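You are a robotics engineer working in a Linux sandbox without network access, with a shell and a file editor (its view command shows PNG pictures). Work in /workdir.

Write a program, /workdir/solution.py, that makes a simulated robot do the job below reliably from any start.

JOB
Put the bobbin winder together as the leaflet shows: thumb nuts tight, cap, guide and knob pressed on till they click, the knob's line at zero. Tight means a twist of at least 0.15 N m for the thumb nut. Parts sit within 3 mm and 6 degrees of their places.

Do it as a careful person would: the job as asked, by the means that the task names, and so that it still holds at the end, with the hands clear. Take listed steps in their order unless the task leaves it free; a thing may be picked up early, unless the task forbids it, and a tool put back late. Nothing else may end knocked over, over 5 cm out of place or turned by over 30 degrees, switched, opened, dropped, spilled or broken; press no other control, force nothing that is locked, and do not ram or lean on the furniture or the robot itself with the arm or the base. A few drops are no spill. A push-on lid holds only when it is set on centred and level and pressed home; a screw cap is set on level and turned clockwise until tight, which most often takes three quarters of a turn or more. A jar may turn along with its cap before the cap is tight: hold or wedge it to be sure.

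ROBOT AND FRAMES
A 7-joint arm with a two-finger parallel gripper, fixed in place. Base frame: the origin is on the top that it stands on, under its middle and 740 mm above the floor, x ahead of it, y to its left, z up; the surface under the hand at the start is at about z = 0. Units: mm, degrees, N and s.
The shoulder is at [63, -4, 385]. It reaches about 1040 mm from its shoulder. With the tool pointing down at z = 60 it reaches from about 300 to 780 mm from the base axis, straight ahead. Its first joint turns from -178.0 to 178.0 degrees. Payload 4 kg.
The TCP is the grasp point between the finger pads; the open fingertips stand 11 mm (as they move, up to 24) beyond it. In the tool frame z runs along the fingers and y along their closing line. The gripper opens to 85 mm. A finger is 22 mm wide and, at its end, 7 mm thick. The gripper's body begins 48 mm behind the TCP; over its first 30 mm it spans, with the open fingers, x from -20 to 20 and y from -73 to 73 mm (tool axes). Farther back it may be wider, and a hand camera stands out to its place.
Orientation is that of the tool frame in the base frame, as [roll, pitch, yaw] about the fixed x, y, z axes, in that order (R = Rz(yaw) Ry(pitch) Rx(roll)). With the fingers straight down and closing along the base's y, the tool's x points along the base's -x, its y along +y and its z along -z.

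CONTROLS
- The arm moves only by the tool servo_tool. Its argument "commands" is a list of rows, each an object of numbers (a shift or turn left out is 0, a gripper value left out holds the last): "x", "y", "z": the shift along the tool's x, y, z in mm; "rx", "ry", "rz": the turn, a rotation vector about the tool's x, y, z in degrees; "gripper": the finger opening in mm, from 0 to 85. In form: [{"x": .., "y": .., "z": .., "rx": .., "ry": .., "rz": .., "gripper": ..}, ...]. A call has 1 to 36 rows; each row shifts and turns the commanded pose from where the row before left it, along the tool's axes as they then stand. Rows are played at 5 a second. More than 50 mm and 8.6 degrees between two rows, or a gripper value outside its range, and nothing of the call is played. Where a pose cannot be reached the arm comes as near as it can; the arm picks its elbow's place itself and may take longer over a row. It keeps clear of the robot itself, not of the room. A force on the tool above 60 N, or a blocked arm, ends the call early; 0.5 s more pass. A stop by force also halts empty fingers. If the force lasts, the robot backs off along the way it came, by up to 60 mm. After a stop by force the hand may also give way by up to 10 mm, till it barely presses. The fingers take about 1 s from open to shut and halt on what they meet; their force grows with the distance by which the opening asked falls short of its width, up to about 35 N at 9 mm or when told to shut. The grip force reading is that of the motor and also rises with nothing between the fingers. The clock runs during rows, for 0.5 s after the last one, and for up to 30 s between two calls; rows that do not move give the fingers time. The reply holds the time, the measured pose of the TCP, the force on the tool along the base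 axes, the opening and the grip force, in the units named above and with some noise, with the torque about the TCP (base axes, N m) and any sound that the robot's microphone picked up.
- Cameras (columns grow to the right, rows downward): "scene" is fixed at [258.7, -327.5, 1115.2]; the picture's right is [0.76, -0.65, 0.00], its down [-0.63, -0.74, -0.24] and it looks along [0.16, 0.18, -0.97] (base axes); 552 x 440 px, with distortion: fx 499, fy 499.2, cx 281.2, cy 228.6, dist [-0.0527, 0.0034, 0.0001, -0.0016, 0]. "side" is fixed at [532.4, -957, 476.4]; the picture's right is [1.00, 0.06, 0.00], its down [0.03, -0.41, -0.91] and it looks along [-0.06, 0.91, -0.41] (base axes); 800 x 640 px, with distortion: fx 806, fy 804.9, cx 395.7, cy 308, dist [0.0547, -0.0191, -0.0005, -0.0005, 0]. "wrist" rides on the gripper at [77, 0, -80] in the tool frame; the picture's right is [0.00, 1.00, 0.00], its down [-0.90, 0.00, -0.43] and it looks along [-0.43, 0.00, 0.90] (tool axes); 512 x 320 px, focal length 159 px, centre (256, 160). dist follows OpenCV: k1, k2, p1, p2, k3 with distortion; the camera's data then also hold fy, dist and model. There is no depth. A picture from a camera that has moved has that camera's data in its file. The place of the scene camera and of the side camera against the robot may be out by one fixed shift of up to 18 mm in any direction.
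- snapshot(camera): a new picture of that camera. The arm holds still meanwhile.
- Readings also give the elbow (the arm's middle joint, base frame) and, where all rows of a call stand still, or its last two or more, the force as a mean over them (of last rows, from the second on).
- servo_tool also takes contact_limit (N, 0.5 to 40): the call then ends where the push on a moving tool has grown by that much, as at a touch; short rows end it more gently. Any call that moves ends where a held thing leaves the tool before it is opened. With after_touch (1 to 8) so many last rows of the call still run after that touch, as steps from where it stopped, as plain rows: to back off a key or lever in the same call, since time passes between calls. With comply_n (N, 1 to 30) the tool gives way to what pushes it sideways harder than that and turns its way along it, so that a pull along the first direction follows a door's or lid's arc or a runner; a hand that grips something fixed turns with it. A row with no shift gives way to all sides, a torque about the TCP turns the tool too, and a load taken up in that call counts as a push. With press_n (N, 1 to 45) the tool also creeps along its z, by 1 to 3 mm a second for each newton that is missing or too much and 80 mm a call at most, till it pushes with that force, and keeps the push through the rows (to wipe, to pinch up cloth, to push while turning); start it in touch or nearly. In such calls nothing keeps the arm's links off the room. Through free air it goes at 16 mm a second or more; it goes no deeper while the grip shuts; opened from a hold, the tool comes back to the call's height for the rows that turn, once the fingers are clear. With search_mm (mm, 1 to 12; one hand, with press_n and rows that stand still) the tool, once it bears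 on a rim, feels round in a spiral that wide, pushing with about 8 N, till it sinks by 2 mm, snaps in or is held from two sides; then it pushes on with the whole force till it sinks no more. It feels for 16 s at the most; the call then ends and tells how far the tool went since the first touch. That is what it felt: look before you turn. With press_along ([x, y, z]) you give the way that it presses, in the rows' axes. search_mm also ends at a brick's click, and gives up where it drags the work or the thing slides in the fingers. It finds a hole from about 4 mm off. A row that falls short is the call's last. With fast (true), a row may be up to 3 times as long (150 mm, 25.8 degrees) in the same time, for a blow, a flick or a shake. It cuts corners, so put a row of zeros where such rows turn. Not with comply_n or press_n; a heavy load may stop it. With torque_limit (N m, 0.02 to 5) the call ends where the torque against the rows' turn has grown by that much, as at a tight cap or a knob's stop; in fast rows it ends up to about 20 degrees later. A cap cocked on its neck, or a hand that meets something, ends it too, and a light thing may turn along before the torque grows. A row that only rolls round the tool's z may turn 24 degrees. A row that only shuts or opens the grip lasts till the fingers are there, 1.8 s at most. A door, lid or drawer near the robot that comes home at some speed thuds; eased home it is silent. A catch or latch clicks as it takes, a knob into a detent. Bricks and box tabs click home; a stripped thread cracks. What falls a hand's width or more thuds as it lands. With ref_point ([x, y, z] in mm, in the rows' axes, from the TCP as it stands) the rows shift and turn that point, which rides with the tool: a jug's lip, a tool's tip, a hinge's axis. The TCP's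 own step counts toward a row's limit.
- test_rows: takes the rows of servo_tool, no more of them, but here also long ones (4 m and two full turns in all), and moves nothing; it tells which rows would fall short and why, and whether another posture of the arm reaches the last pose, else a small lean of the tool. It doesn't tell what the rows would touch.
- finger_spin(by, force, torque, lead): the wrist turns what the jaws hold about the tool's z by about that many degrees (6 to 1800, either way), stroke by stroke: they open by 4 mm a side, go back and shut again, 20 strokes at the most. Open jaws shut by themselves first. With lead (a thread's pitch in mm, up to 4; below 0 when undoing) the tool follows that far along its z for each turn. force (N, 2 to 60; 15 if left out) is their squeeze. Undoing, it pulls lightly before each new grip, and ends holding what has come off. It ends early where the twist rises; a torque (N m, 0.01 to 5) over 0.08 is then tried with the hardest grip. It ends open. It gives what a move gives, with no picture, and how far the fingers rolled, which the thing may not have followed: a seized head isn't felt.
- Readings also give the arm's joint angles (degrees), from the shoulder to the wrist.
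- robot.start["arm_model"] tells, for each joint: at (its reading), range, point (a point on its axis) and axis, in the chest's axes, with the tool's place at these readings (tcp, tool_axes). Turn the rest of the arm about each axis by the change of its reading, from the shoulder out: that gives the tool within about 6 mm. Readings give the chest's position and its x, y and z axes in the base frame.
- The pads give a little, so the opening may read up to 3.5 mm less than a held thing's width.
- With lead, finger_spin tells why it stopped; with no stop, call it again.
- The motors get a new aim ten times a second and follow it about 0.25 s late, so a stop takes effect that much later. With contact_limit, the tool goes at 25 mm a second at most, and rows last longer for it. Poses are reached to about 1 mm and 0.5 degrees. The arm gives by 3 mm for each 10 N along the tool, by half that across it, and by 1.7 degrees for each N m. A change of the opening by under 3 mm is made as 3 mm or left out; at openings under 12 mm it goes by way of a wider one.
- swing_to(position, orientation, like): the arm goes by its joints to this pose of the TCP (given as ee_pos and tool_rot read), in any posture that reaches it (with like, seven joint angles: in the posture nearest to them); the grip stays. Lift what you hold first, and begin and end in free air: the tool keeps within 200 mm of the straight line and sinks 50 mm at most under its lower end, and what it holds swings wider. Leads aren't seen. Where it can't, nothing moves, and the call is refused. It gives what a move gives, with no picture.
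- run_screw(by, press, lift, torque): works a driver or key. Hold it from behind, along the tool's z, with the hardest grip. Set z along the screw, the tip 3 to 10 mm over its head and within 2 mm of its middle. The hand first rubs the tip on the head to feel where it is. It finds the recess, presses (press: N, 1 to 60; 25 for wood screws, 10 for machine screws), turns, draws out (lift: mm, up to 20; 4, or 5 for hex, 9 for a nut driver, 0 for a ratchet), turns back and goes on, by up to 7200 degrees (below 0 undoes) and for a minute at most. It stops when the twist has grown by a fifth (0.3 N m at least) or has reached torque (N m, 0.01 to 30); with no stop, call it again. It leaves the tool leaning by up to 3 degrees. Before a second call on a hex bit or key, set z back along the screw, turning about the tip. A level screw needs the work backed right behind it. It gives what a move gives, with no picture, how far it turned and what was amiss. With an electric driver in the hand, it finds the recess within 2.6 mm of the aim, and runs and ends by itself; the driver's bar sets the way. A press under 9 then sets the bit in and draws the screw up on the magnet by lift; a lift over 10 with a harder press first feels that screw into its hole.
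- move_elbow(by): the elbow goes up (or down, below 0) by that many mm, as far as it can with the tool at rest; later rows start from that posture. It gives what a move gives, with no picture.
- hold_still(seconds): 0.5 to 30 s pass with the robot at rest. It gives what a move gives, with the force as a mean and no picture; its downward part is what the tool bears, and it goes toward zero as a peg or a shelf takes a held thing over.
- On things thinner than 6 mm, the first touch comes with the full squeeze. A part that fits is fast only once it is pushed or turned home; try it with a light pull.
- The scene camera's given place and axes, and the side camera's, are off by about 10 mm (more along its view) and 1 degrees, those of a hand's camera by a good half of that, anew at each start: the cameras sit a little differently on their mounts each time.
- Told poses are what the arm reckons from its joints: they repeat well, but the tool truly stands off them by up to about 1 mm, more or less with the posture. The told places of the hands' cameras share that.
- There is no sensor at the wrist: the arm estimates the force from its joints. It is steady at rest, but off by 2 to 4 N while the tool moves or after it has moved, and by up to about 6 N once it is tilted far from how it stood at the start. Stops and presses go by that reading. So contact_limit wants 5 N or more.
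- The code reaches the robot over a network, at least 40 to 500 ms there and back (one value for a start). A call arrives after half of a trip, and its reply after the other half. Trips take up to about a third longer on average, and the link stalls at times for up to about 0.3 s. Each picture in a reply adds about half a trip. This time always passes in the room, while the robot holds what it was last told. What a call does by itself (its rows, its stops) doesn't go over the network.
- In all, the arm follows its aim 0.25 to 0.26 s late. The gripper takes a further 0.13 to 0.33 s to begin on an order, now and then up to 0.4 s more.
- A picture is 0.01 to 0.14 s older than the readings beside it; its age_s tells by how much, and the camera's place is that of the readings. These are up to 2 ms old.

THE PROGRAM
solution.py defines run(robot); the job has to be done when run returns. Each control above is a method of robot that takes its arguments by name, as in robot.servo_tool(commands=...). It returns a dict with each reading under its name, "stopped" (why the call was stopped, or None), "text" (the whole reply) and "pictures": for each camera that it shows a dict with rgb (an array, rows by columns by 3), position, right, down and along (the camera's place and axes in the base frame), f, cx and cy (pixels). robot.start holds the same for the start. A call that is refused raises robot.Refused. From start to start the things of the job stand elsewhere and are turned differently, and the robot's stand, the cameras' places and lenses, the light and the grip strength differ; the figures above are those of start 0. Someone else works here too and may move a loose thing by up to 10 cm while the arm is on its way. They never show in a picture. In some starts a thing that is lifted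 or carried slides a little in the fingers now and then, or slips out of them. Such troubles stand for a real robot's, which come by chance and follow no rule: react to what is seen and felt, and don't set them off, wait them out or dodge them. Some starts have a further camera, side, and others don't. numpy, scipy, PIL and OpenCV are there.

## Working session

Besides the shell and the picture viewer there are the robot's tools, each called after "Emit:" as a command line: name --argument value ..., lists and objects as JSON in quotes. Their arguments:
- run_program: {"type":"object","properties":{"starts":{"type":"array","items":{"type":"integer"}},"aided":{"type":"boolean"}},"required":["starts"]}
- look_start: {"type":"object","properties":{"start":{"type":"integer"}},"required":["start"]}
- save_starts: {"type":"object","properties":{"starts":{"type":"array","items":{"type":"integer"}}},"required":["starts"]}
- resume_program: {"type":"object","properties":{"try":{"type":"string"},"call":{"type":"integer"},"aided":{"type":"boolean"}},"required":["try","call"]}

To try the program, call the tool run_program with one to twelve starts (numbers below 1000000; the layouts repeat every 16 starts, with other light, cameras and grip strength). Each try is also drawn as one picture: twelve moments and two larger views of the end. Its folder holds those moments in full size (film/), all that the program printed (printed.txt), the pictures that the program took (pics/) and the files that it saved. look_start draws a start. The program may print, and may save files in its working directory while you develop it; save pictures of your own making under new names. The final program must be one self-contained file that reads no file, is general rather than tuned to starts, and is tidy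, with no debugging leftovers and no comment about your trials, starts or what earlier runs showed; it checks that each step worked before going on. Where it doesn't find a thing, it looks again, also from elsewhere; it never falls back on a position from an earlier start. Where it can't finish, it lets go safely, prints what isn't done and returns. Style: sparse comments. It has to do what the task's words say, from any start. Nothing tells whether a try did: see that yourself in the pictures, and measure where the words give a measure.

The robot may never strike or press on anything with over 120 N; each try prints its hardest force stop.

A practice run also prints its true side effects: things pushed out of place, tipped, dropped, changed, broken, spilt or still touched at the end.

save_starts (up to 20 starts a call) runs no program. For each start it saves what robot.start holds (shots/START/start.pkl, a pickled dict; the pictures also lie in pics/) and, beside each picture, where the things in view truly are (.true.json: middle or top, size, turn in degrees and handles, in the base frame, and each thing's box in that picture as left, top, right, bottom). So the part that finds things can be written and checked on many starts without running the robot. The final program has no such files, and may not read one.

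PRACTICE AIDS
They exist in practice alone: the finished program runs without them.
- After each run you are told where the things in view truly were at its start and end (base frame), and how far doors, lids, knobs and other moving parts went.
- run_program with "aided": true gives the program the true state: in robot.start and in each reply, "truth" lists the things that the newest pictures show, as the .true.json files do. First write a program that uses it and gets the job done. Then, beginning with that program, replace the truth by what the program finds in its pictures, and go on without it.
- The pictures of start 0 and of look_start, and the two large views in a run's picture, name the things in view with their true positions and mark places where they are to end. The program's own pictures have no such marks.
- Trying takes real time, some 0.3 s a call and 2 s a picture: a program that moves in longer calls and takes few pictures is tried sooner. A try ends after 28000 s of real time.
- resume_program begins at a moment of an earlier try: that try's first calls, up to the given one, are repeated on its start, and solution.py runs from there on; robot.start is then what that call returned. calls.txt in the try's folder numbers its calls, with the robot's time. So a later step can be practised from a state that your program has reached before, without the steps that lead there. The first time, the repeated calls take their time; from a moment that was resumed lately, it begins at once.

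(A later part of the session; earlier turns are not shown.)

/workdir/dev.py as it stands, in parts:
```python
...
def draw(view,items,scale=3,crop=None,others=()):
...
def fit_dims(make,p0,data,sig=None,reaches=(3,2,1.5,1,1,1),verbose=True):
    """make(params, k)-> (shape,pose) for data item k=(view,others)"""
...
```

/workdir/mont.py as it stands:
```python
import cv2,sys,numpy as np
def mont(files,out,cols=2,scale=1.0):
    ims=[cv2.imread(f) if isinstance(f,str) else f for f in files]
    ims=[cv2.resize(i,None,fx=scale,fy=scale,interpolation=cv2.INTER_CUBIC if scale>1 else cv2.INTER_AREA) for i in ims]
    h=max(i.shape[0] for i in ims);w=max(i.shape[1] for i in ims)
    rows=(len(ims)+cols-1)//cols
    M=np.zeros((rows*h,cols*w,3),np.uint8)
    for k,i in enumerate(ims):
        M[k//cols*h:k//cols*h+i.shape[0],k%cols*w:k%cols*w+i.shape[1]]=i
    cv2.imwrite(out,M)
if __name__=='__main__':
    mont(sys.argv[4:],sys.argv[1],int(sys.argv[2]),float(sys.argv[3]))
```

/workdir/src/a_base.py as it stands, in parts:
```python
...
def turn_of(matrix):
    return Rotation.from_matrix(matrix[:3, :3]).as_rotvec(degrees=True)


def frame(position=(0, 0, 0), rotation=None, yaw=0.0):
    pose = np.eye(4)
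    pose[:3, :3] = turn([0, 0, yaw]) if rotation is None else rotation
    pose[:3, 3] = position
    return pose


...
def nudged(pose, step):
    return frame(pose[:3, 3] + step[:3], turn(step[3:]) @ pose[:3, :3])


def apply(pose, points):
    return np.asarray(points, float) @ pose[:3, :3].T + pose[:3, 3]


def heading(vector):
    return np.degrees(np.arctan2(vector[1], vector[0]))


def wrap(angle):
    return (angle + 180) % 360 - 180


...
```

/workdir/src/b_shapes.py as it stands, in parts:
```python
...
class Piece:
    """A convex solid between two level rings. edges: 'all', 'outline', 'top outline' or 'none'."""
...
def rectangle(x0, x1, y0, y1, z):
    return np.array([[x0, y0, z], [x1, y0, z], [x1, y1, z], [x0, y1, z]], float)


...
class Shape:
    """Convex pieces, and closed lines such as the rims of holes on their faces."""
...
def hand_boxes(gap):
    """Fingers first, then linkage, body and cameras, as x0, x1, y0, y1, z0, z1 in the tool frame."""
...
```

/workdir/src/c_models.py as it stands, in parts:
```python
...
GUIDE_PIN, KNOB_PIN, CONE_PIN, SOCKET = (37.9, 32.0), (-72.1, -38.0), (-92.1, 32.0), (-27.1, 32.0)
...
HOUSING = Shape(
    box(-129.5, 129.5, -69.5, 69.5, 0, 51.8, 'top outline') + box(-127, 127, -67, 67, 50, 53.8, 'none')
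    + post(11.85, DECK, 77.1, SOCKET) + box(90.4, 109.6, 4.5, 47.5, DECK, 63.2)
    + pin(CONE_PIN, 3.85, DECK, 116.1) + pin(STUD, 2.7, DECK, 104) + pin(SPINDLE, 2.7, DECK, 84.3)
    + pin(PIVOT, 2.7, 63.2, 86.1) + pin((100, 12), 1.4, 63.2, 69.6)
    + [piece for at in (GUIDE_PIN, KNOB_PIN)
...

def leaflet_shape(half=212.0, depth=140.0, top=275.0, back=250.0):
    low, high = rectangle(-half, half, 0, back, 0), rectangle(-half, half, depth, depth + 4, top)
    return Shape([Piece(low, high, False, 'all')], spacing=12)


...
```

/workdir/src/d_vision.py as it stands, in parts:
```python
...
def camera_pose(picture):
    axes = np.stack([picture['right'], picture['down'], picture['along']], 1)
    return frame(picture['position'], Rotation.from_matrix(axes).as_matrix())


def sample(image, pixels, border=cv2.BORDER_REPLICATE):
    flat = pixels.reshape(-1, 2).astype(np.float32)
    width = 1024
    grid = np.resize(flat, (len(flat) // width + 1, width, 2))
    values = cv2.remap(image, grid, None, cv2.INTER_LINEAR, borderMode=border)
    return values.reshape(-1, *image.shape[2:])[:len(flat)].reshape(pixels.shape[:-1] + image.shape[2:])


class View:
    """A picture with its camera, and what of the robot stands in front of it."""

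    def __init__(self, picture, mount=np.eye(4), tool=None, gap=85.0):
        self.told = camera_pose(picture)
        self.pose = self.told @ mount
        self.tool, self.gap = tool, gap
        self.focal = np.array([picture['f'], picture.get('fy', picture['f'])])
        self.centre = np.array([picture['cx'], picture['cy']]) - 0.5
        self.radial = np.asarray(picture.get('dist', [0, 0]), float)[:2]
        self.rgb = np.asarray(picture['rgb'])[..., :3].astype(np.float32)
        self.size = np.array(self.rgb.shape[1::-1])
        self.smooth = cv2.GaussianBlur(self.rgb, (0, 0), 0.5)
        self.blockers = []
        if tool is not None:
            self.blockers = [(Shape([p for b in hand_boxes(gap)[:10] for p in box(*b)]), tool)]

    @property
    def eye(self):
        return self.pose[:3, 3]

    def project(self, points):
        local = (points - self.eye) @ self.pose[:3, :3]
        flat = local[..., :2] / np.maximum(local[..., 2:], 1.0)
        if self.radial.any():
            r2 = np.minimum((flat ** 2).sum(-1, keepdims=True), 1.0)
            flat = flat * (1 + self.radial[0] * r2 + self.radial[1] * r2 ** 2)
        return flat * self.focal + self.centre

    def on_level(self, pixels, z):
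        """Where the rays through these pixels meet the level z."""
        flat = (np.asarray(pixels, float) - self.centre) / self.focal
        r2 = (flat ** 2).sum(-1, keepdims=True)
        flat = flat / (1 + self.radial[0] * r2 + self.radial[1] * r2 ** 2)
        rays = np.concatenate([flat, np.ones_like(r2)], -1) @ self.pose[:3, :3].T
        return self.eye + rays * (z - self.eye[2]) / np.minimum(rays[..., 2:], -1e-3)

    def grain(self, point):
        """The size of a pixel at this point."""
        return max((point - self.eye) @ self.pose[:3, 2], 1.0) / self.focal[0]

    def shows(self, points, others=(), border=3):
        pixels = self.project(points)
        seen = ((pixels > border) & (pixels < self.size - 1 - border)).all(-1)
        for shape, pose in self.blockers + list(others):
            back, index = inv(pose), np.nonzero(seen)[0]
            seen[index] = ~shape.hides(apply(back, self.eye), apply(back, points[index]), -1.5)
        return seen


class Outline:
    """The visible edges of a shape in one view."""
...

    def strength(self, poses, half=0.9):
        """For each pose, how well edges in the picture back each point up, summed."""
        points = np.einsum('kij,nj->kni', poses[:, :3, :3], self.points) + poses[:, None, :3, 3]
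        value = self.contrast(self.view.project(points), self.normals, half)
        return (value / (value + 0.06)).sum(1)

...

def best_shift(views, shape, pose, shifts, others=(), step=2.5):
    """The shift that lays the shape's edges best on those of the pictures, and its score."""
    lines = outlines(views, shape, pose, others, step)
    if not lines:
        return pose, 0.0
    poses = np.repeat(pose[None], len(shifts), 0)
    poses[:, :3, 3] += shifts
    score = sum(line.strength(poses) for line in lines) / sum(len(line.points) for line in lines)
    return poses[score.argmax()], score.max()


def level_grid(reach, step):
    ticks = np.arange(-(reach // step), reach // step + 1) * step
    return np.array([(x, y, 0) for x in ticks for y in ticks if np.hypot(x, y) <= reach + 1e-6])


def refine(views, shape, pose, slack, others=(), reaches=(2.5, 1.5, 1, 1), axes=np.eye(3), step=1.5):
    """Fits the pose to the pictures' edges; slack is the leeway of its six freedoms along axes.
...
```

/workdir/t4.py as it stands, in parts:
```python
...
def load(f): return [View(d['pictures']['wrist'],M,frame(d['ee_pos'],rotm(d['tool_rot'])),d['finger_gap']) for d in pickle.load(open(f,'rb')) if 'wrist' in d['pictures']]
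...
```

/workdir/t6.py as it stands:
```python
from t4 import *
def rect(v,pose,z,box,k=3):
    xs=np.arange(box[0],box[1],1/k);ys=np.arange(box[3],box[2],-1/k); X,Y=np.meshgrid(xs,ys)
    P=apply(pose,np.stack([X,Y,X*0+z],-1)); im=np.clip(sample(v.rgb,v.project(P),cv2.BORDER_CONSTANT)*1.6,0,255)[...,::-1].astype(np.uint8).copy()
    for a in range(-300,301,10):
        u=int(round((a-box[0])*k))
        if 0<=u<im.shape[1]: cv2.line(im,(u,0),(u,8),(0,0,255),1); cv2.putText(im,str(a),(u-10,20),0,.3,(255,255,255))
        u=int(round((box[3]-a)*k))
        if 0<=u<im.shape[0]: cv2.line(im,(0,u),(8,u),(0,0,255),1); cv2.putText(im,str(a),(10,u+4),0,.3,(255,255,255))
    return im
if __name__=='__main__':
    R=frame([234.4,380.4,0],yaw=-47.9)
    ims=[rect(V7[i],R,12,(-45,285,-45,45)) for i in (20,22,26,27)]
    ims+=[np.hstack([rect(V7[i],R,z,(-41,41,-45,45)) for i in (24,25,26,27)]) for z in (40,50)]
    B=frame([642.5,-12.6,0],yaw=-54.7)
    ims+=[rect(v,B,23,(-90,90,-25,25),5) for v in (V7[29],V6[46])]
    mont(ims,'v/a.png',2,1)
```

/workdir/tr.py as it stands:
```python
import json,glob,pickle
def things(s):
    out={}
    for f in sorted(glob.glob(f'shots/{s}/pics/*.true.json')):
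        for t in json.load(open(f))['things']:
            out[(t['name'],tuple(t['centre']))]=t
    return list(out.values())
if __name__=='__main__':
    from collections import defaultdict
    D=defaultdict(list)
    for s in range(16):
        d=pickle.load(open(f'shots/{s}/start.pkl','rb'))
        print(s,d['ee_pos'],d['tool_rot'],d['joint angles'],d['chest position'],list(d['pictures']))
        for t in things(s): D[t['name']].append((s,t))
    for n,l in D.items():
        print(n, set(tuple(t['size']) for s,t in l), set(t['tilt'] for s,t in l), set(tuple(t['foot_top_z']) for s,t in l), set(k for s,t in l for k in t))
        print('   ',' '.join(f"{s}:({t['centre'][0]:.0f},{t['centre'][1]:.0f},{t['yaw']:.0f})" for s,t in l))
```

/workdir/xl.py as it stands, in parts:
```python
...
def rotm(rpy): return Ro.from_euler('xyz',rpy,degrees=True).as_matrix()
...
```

View /workdir/v/a.png

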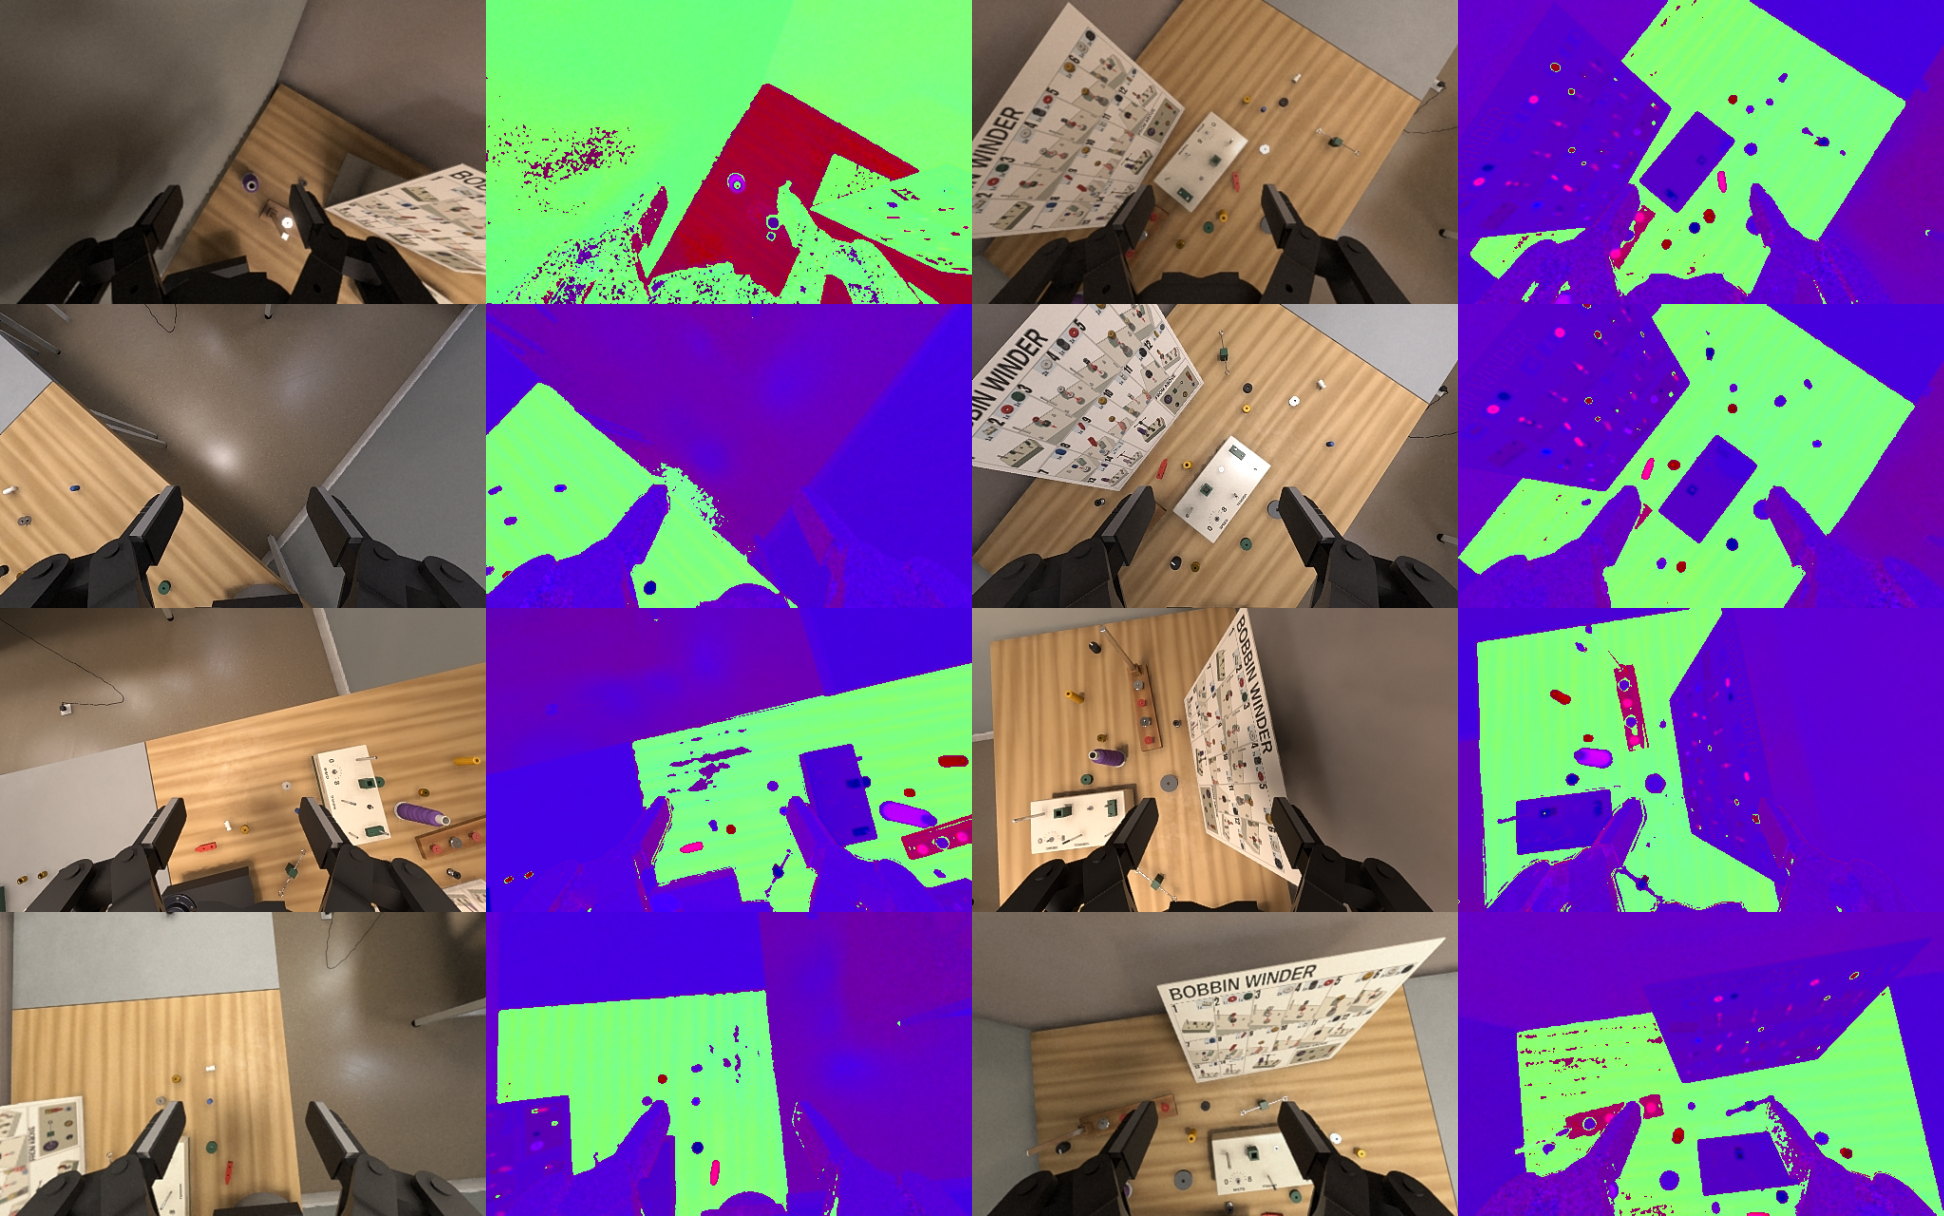

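```bash
cd /workdir && cat > src/e_finding.py <<'E'
# ---------------------------------------------------------------- finding things

def wood_tint(tint):
    """The commonest tint that could be the bench's."""
    edges = [np.arange(0.1, 0.42, 0.01), np.arange(-0.58, -0.22, 0.01)]
    counts = np.histogram2d(tint[..., 0].ravel(), tint[..., 1].ravel(), edges)[0]
    counts = cv2.GaussianBlur(counts, (0, 0), 1.5, borderType=cv2.BORDER_CONSTANT)
    peaks = np.argwhere((counts == cv2.dilate(counts, np.ones((7, 7)))) & (counts > 0.25 * counts.max()))
    tints = peaks * 0.01 + [0.105, -0.575]
    return tints[np.argmin(tints[:, 1] - 0.5 * tints[:, 0])]


def wood_seen(view):
    """Points on the rim of the bench top as far as this view shows it."""
    mask = cv2.erode((view.wood & ~view.covered).astype(np.uint8), np.ones((3, 3)))
    rims = [c[:, 0] for c in cv2.findContours(mask, cv2.RETR_EXTERNAL, cv2.CHAIN_APPROX_NONE)[0]
            if cv2.contourArea(c) > 1500]
    points = view.on_level(np.vstack(rims + [np.zeros((0, 2))]), 0)
    return points[norm(points - view.eye, axis=1) < 3 * view.eye[2], :2]


def hull(points):
    return cv2.convexHull(np.asarray(points, np.float32))[:, 0].astype(float)


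def sides_of(polygon):
    """Outward normals and offsets of a convex polygon."""
    run = np.roll(polygon, -1, 0) - polygon
    normals = run[:, ::-1] * [1, -1] / norm(run, axis=1)[:, None]
    return normals, (normals * polygon).sum(1)


def inside(polygon, points):
    """How deep the points lie inside a convex polygon."""
    normals, offsets = sides_of(polygon)
    return (offsets - points[..., :2] @ normals.T).min(-1)


class Plan:
    """What the views say about a level grid over the bench."""

    def __init__(self, views, bench, cell):
        self.views, self.cell, self.corner = views, cell, bench.min(0) - 60
        xs, ys = (np.arange(a, b + 60, cell) for a, b in zip(self.corner, bench.max(0)))
        self.points = np.stack([*np.meshgrid(xs, ys), np.zeros((len(ys), len(xs)))], -1)

    def share(self, test, z):
        """In what share of the views each cell at this height passes the test."""
        hits = seen = 0
        for view in self.views:
            layers = (np.dstack([test(view), np.ones_like(view.wood)]) & ~view.covered[..., None]).astype(np.float32)
            values = sample(layers, view.project(self.points + z * UP), cv2.BORDER_CONSTANT)
            hits, seen = hits + values[..., 0], seen + values[..., 1]
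        return hits / (seen + 0.05)

    def match(self, layers, span, yaws, count=1):
        """The best poses for a pattern; layers are maps with the zones of the pattern that they should fill."""
        ticks = np.arange(-(span // self.cell), span // self.cell + 1) * self.cell
        x, y = np.meshgrid(ticks, ticks)
        found = []
        for yaw in yaws:
            c, s = np.cos(np.radians(yaw)), np.sin(np.radians(yaw))
            score = 1
            for values, zone in layers:
                kernel = zone(c * x + s * y, c * y - s * x).astype(np.float32)
                score = score * cv2.filter2D(values.astype(np.float32), -1, kernel / kernel.sum(),
                                             borderType=cv2.BORDER_CONSTANT)
            best = np.unravel_index(score.argmax(), score.shape)
            found.append((score[best], frame(self.points[best], yaw=yaw)))
        return sorted(found, key=lambda entry: -entry[0])[:count]


def is_pale(view):
    return (norm(view.tint - [-0.14, 0.22], axis=-1) < 0.17) & (view.light > 45) & ~view.wood


def find_housing(views, bench):
    plan = Plan(views, bench, 5)
    bare = np.minimum(plan.share(lambda view: view.wood, 30) * 2, 1)
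    body = plan.share(lambda view: is_pale(view) | view.is_coloured('green'), 45)

    def beyond(x, y):
        return np.maximum(abs(x) - 130, abs(y) - 70)

    score, pose = plan.match([(body, lambda x, y: beyond(x, y) < 0),
                              (bare, lambda x, y: abs(beyond(x, y) - 15) < 12)], 190, range(0, 180, 3))[0]
    green = cv2.GaussianBlur(plan.share(lambda view: view.is_coloured('green'), 65), (0, 0), 3)

    def greenness(option):
        spots = apply(option, [[*SOCKET, 0], [100, 26, 0]])[:, :2]
        return sample(green, (spots - plan.corner) / plan.cell).sum()

    return max((pose, pose @ frame(yaw=180)), key=greenness) if score > 0.3 else None


def find_leaflet(views, bench, housing):
    plan = Plan(views, bench, 8)
    bare = np.minimum(plan.share(lambda view: view.wood, 0) * 2, 1)
    bare[norm((plan.points - housing[:3, 3])[..., :2], axis=-1) < 110] = 1
    low, high = (plan.share(is_pale, z) for z in (30, 170))
    rise = LEAFLET_DEPTH / LEAFLET_TOP
    score, pose = plan.match([(1 - bare, lambda x, y: (abs(x) < 205) & (abs(y - 14) < 14)),
                              (bare, lambda x, y: ((abs(x) < 245) & (abs(y + 14) < 14))
                               | ((abs(abs(x) - 232) < 14) & (abs(y) < 30))),
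                              (low, lambda x, y: (abs(x) < 205) & (abs(y - 30 * rise) < 8)),
                              (high, lambda x, y: (abs(x) < 205) & (abs(y - 170 * rise) < 8))],
                             260, range(0, 360, 3))[0]
    return pose if score > 0.1 else None
E
python - <<'E'
s=open('/workdir/src/d_vision.py').read()
old=s[s.index("class View:"):s.index("    @property\n    def eye")]
new='''def tint_of(rgb):
    """Red and blue against green, which light and shade leave nearly alone."""
    logs = np.log(cv2.GaussianBlur(np.asarray(rgb)[..., :3].astype(np.float32), (0, 0), 0.8) + 8)
    return np.stack([logs[..., 0] - logs[..., 1], logs[..., 2] - logs[..., 1]], -1)


class View:
    """A picture from the hand's camera; tints are taken against that of the bench."""

    def __init__(self, picture, mount, tool, gap, wood):
        self.told = camera_pose(picture)
        self.pose = self.told @ mount
        self.tool, self.gap = tool, gap
        self.focal, self.centre = picture['f'], np.array([picture['cx'], picture['cy']]) - 0.5
        self.rgb = np.asarray(picture['rgb'])[..., :3].astype(np.float32)
        self.size = np.array(self.rgb.shape[1::-1])
        self.smooth = cv2.GaussianBlur(self.rgb, (0, 0), 0.5)
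        self.tint, self.light = tint_of(self.rgb) - np.float32(wood), self.smooth.mean(-1)
        self.wood = norm(self.tint, axis=-1) < 0.1
        self.hand = Shape([piece for bounds in hand_boxes(gap)[:10] for piece in box(*bounds)])
        self.covered = cv2.dilate(self.mask([(self.hand, tool)]), np.ones((5, 5))) > 0

    def mask(self, things):
        image = np.zeros(self.light.shape, np.uint8)
        for shape, pose in things:
            for piece in shape.pieces:
                corners = self.project(apply(pose, np.vstack([piece.low, piece.high])))
                cv2.fillConvexPoly(image, cv2.convexHull((corners * 8).round().astype(np.int32)), 1, shift=3)
        return image

    def is_coloured(self, colour):
        red, blue = self.tint[..., 0], self.tint[..., 1]
        return {'green': (red < -0.33) & (blue < 0.55), 'red': red > 0.3}[colour]

'''
s=s.replace(old,new)
s=s.replace("""        flat = local[..., :2] / np.maximum(local[..., 2:], 1.0)
        if self.radial.any():
            r2 = np.minimum((flat ** 2).sum(-1, keepdims=True), 1.0)
            flat = flat * (1 + self.radial[0] * r2 + self.radial[1] * r2 ** 2)
        return flat * self.focal + self.centre""","""        return local[..., :2] / np.maximum(local[..., 2:], 1.0) * self.focal + self.centre""")
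s=s.replace("""        r2 = (flat ** 2).sum(-1, keepdims=True)
        flat = flat / (1 + self.radial[0] * r2 + self.radial[1] * r2 ** 2)
        rays = np.concatenate([flat, np.ones_like(r2)], -1) @ self.pose[:3, :3].T""","""        rays = np.concatenate([flat, np.ones_like(flat[..., :1])], -1) @ self.pose[:3, :3].T""")
s=s.replace("self.focal[0]","self.focal").replace("self.blockers + list(others)","[(self.hand, self.tool), *others]")
open('/workdir/src/d_vision.py','w').write(s)
s=open('/workdir/src/c_models.py').read()
old=s[s.index("def leaflet_shape"):s.index("STAND =")]
s=s.replace(old,'''LEAFLET_DEPTH, LEAFLET_TOP = 140.0, 275.0
SHEET = Piece(rectangle(-212, 212, 0, 2, 0), rectangle(-212, 212, LEAFLET_DEPTH, LEAFLET_DEPTH + 2, LEAFLET_TOP), False, 'outline')
LEAFLET = Shape([SHEET], spacing=12)
''')
open('/workdir/src/c_models.py','w').write(s)
E
cat > t10.py <<'E'
from dev import *
from tr import things
import time
def survey(s,run='008'):
    out,sc=pickle.load(open(f'runs/{run}_start{s}/survey.pkl','rb'))
    st=pickle.load(open(f'shots/{s}/start.pkl','rb')); w=wood_tint(tint_of(st['pictures']['wrist']['rgb']))
    V=[View(p,np.eye(4),t,g,w) for p,t,g in out]
    return V,hull(np.vstack([wood_seen(v) for v in V])),w
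if __name__=='__main__':
  ims=[]
  for s in range(1,13):
    V,B,w=survey(s); t=time.time(); H=find_housing(V,B); t1=time.time(); L=find_leaflet(V,B,H); t2=time.time()
    T=[t for t in things(s) if t['name']=='winder housing'][0]
    print(s,w,H[:2,3]-T['centre'][:2],wrap(heading(H[:,0])-T['yaw']).round(),None if L is None else (L[:2,3],heading(L[:,0]).round()),round(t1-t,1),round(t2-t1,1),np.array(cv2.minAreaRect(B.astype(np.float32))[1]))
    if L is not None:
        v=max(V,key=lambda v:Outline(v,LEAFLET,L).share); ims.append(draw(v,[(HOUSING,H),(LEAFLET,L)],1))
  mont(ims,'v/a.png',4,.95)
E
python t10.py; python - <<'E'
from dev import *
import os
print([ (s,*wood_tint(tint_of(pickle.load(open(f'/workdir/shots/{s}/start.pkl','rb'))['pictures']['wrist']['rgb'])).round(2).tolist()) for s in sorted(os.listdir('/workdir/shots'),key=int)])
E
```

```text
1 [ 0.27 -0.36] [-5.01  5.79] 0.0 (array([531.99, 131.79]), np.float64(-39.0)) 0.4 0.7 [ 895.44 1199.29]
2 [ 0.21 -0.34] [-3.46 -3.27] -0.0 (array([596.54,  60.73]), np.float64(-42.0)) 0.3 0.7 [ 920.41 1208.01]
3 [ 0.22 -0.31] [ 3.12 -5.71] -2.0 (array([534.12, 518.29]), np.float64(-45.0)) 0.4 0.7 [ 943.58 1232.53]
4 [ 0.24 -0.38] [ 0.27 -8.41] -0.0 (array([624.27,  57.59]), np.float64(-51.0)) 0.3 0.7 [ 960.13 1201.48]
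5 [ 0.26 -0.38] [-1.41 -6.64] -1.0 (array([589.59, 134.36]), np.float64(-45.0)) 0.4 0.7 [ 875.32 1213.33]
6 [ 0.21 -0.36] [ -1.29 -10.57] -1.0 (array([509.71, 184.43]), np.float64(-42.0)) 0.4 0.7 [ 938.37 1212.71]
7 [ 0.28 -0.41] [-6.83 -3.78] -1.0 (array([558.17, -13.78]), np.float64(180.0)) 0.3 0.6 [1186.58  851.95]
8 [ 0.21 -0.37] [-4.86  2.02] -1.0 (array([590.14,  61.02]), np.float64(-45.0)) 0.4 0.7 [ 912.9  1206.63]
9 [ 0.24 -0.35] [-2.38 -5.38] -0.0 (array([618.62,  81.62]), np.float64(-42.0)) 0.3 0.7 [ 943.36 1196.86]
10 [ 0.22 -0.38] [ 2.12 -1.89] -1.0 (array([148.12, 481.11]), np.float64(0.0)) 0.3 0.6 [ 869.96 1244.13]
11 [ 0.22 -0.35] [ 1.13 -4.88] -1.0 (array([484.13, 253.12]), np.float64(-45.0)) 0.3 0.7 [ 935.33 1197.7 ]
12 [ 0.21 -0.35] [ 1.12 -7.95] -2.0 (array([616.12,  59.05]), np.float64(-39.0)) 0.4 0.7 [ 917.68 1201.91]
[('0', 0.24, -0.34), ('1', 0.26, -0.36), ('2', 0.22, -0.34), ('3', 0.22, -0.31), ('4', 0.24, -0.38), ('5', 0.26, -0.38), ('6', 0.22, -0.36), ('7', 0.28, -0.41), ('8', 0.22, -0.37), ('9', 0.24, -0.36), ('10', 0.22, -0.38), ('11', 0.22, -0.36), ('12', 0.2, -0.36), ('13', 0.26, -0.36), ('14', 0.26, -0.34), ('15', 0.2, -0.36), ('16', 0.24, -0.36), ('17', 0.18, -0.29), ('18', 0.24, -0.38), ('19', 0.26, -0.36), ('20', 0.24, -0.36), ('21', 0.22, -0.29), ('22', 0.22, -0.37), ('23', 0.22, -0.36), ('24', 0.28, -0.43), ('25', 0.26, -0.37), ('26', 0.22, -0.36), ('27', 0.22, -0.34), ('28', 0.24, -0.36), ('29', 0.24, -0.41), ('30', 0.28, -0.42), ('31', 0.22, -0.36), ('32', 0.26, -0.38), ('39', 0.22, -0.39), ('55', 0.18, -0.34), ('1000', 0.28, -0.37)]
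```

View /workdir/v/a.png

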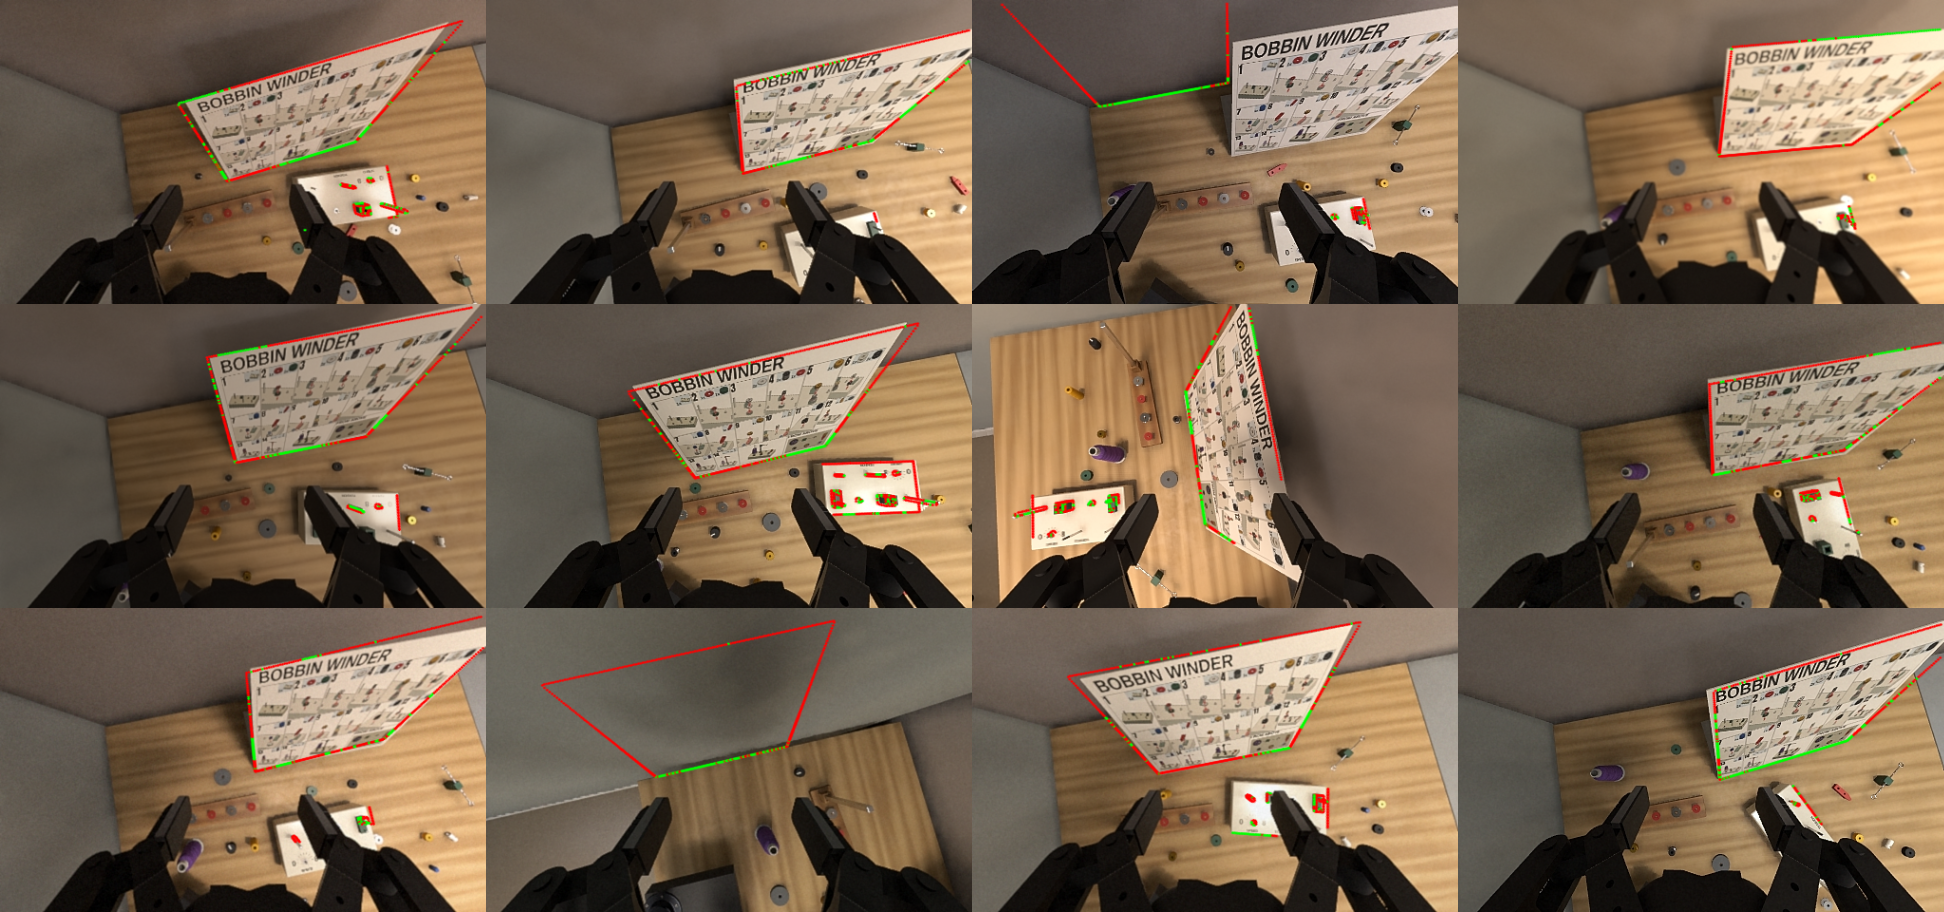

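```bash
cd /workdir && python - <<'E'
s=open('/workdir/src/e_finding.py').read()
s=s.replace("""    score, pose = plan.match([(1 - bare, lambda""","""    foot = (1 - bare) * (inside(bench, plan.points) > 60)
    score, pose = plan.match([(foot, lambda""")
s=s.replace("""    return pose if score > 0.1 else None
""","""    return refine(views, LEAFLET, pose, (15, 15, 0, 0, 0, 3), reaches=(6, 4, 3, 2), step=5)[0] if score > 0.1 else None


def calibrate(views, housing, mount):
    \"\"\"Where the camera truly sits on the hand, from views of the housing taken with different turns.\"\"\"
    for reach in (24, 4):
        shifts = np.vstack([level_grid(reach, reach / 7) + z * UP for z in np.linspace(-0.6, 0.6, 5) * reach])
        sightings = []
        for view in views:
            pose = best_shift([view], HOUSING, housing, shifts, half=max(reach / 6 / view.grain(housing[:3, 3]), 0.9))[0]
            pose, quality = refine([view], HOUSING, pose, (5, 5, 8, 0.6, 0.6, 2), reaches=(4, 3, 2, 1.5, 1, 1))
            if quality > 0.4 and Outline(view, HOUSING, pose).share > 0.55:
                sightings.append((view.told, inv(view.pose) @ pose, view.grain(pose[:3, 3])))
        if len(sightings) < 3:
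            return None

        def misses(values):
            back = inv(nudged(housing, values[6:]) @ frame(DECK * UP))
            offs = [back @ told @ nudged(np.eye(4), values[:6]) @ seen @ frame(DECK * UP) for told, seen, _ in sightings]
            pose = nudged(housing, values[6:])
            return np.concatenate([np.r_[off[:3, 3] / [0.25, 0.25, 0.4], turn_of(off) / [0.15, 0.15, 0.1]] / grain
                                   for off, (_, _, grain) in zip(offs, sightings)]
                                  + [values[:6] / [10, 10, 10, 0.7, 0.7, 0.7], [pose[2, 3] / 0.4], pose[2, :2] / 0.002])

        values = least_squares(misses, np.r_[mount[:3, 3], turn_of(mount), np.zeros(6)], loss='soft_l1').x
        mount, housing = nudged(np.eye(4), values[:6]), nudged(housing, values[6:])
        for view in views:
            view.pose = view.told @ mount
    return mount, frame(housing[:3, 3], yaw=heading(housing[:, 0]))
""")
open('/workdir/src/e_finding.py','w').write(s)
s=open('/workdir/src/d_vision.py').read()
s=s.replace("def best_shift(views, shape, pose, shifts, others=(), step=2.5):","def best_shift(views, shape, pose, shifts, others=(), step=2.5, half=0.9):").replace("line.strength(poses) for","line.strength(poses, half) for").replace("def strength(self, poses, half=0.9):","def strength(self, poses, half):")
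s=s.replace("return (value / (value + 0.06)).sum(1)","return (value / (value + 0.054 / half)).sum(1)")
open('/workdir/src/d_vision.py','w').write(s)
E
cat > t11.py <<'E'
from t10 import *
from xl import rotm
w=(.24,-.34)
S=[d for d in pickle.load(open('runs/006_start0/close.pkl','rb')) if d['tag'] in('H','Hc')]
for sel in (S[:12],S[0:12:2],S[1:12:2],S[:12]+S[19:]):
    V=[View(d['pictures']['wrist'],np.eye(4),frame(d['ee_pos'],rotm(d['tool_rot'])),85,w) for d in sel]
    t=time.time(); m,H=calibrate(V,frame([474,-49,0],yaw=-58),np.eye(4)); print(m[:3,3],turn_of(m),H[:3,3],heading(H[:,0]),time.time()-t)
D={}
for s in range(1,13):
    V,B,w=survey(s); H=find_housing(V,B); r=calibrate(V,H,np.eye(4))
    T=[t for t in things(s) if t['name']=='winder housing'][0]
    if r is not None: m,H=r; print(s,m[:3,3],turn_of(m),H[:2,3]-T['centre'][:2],wrap(heading(H[:,0])-T['yaw']).round(1))
    else: print(s,'none')
    B=hull(np.vstack([wood_seen(v) for v in V])); L=find_leaflet(V,B,H); D[s]=(V,B,H,L,r is not None)
pickle.dump({s:([v.pose for v in d[0]],)+d[1:] for s,d in D.items()},open('sv.pkl','wb'))
def leaf(p,k):
    g=type('P',(),p); return Shape([Piece(rectangle(-g.w,g.w,0,2,g.z0),rectangle(-g.w,g.w,g.d,g.d+2,g.t),False,'outline')]),frame([g.X,g.Y,0],yaw=g.yaw)
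from t6 import rect
ims=[]
for s,(V,B,H,L,ok) in D.items():
    if ok: fit_dims(leaf,dict(X=L[0,3],Y=L[1,3],yaw=heading(L[:,0]),w=212,d=140,t=275,z0=0),[(v,()) for v in V],reaches=(5,4,3,2,1))
    if s in(1,4,6,10): ims+=[rect(v,L,0,(-330,330,-60,300),.7) for v in (V[0],V[1],V[-2],V[-1])]
mont(ims,'v/a.png',4,1)
E
sed -i 's/^from t4 import \*/from dev import */' t6.py; python t11.py
```

```text
[-4.18 -6.59 11.53] [ 0.17 -0.    0.28] [468.6  -42.48   0.05] -59.93239223291612 2.291863203048706
[-4.33 -6.65 11.75] [0.16 0.02 0.25] [468.64 -42.4   -0.04] -59.90552839279549 1.083517074584961
[-4.19 -6.48 11.33] [0.18 0.01 0.2 ] [468.59 -42.54   0.12] -59.840342926457076 1.0686914920806885
[-4.36 -6.65 11.53] [0.14 0.05 0.18] [468.63 -42.43   0.  ] -59.82904814034676 3.9806604385375977
1 none
2 none
3 none
4 none
5 none
6 [-1.73 -0.9  -0.77] [ 0.07 -0.79  0.1 ] [-1.48 -2.57] -0.6
7 [-1.13 -4.05  2.52] [ 0.3  -0.24  0.06] [-3.01  2.34] 0.0
8 none
9 none
10 none
11 none
12 none
X=508.14(0.06) Y=193.50(0.06) yaw=-42.58(0.01) w=210.35(0.05) d=150.17(0.10) t=264.75(0.07) z0=5.34(0.15) | q 0.97 med 0.13
X=551.48(0.13) Y=-8.70(0.08) yaw=-178.79(0.03) w=210.56(0.15) d=150.47(0.14) t=265.86(0.27) z0=4.21(0.17) | q 0.98 med 0.12
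```

View /workdir/v/a.png

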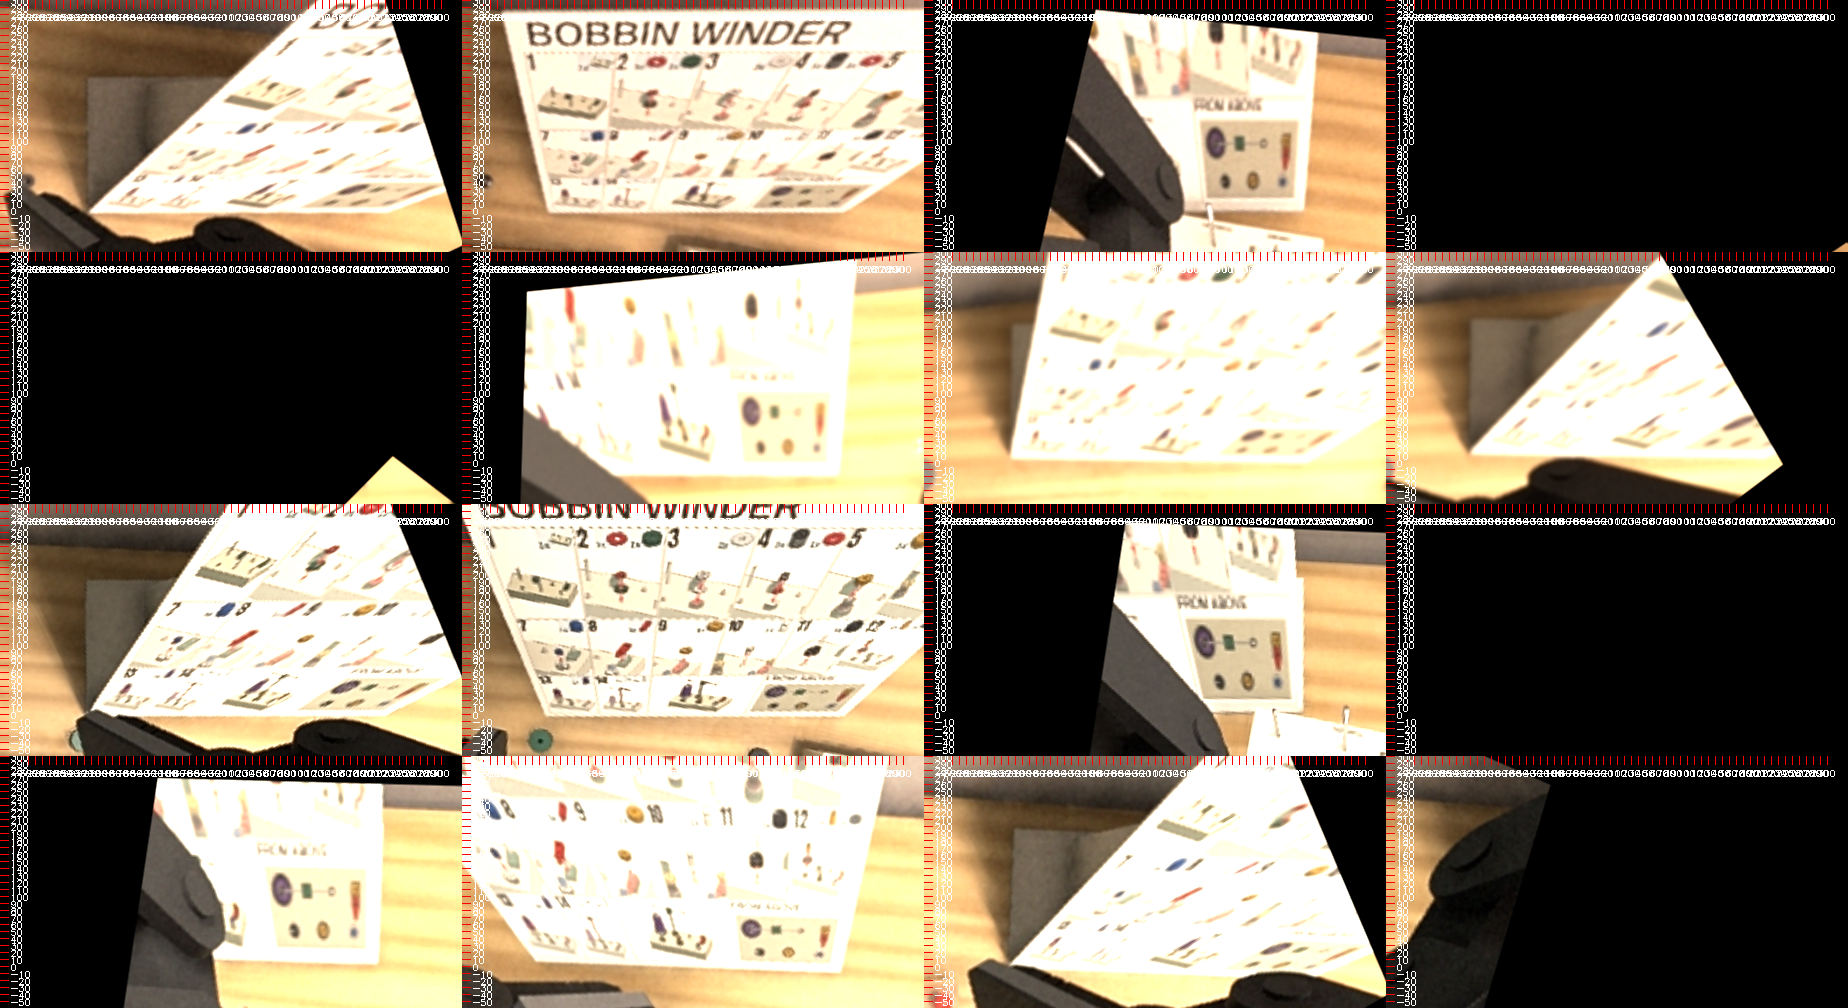

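```bash
cd /workdir && cat > t12.py <<'E'
from t10 import *
from collections import defaultdict
D=defaultdict(list); sv=pickle.load(open('sv.pkl','rb'))
for s in range(1,13):
    V,B,w=survey(s); _,B,H,L,ok=sv[s]; T=things(s)
    for v in V:
        m=(~v.wood&~v.covered).astype(np.uint8); n,lab,st,c=cv2.connectedComponentsWithStats(m)
        for i in range(1,n):
            if not 20<st[i,4]<900: continue
            p=v.on_level(c[i],8)
            if inside(B,p)<25 or norm(p-v.eye)>750: continue
            if (cv2.dilate((lab==i).astype(np.uint8),np.ones((3,3)))&v.covered).any(): continue
            d=[norm(v.project(np.array(t['centre'],float))-c[i]) for t in T]; k=np.argmin(d)
            core=(lab==i); dev=norm(v.tint,axis=-1); core&=dev>.6*np.percentile(dev[core],90)
            ringm=(cv2.dilate((lab==i).astype(np.uint8),np.ones((9,9)))>0)&v.wood
            D[T[k]['name'] if d[k]<7 else 'other'].append((*np.median(v.tint[core],0),np.median(v.light[core])/np.median(v.light[ringm]),s))
import matplotlib; matplotlib.use('Agg'); import matplotlib.pyplot as pl
f,a=pl.subplots(1,2,figsize=(15,7))
for j,(n,l) in enumerate(D.items()):
    l=np.array(l); a[0].plot(l[:,0],l[:,1],'osv^'[j%4] if n!='other' else 'k.',label=n,ms=4); a[1].plot(l[:,2],l[:,1],'osv^'[j%4] if n!='other' else 'k.',ms=4)
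a[0].legend(fontsize=8); a[0].grid(); a[1].grid(); pl.tight_layout(); pl.savefig('v/a.png',dpi=90)
E
python t12.py
```

```text
Traceback (most recent call last):
  File "/workdir/t12.py", line 17, in <module>
    import matplotlib; matplotlib.use('Agg'); import matplotlib.pyplot as pl
    ^^^^^^^^^^^^^^^^^
ModuleNotFoundError: No module named 'matplotlib'
```

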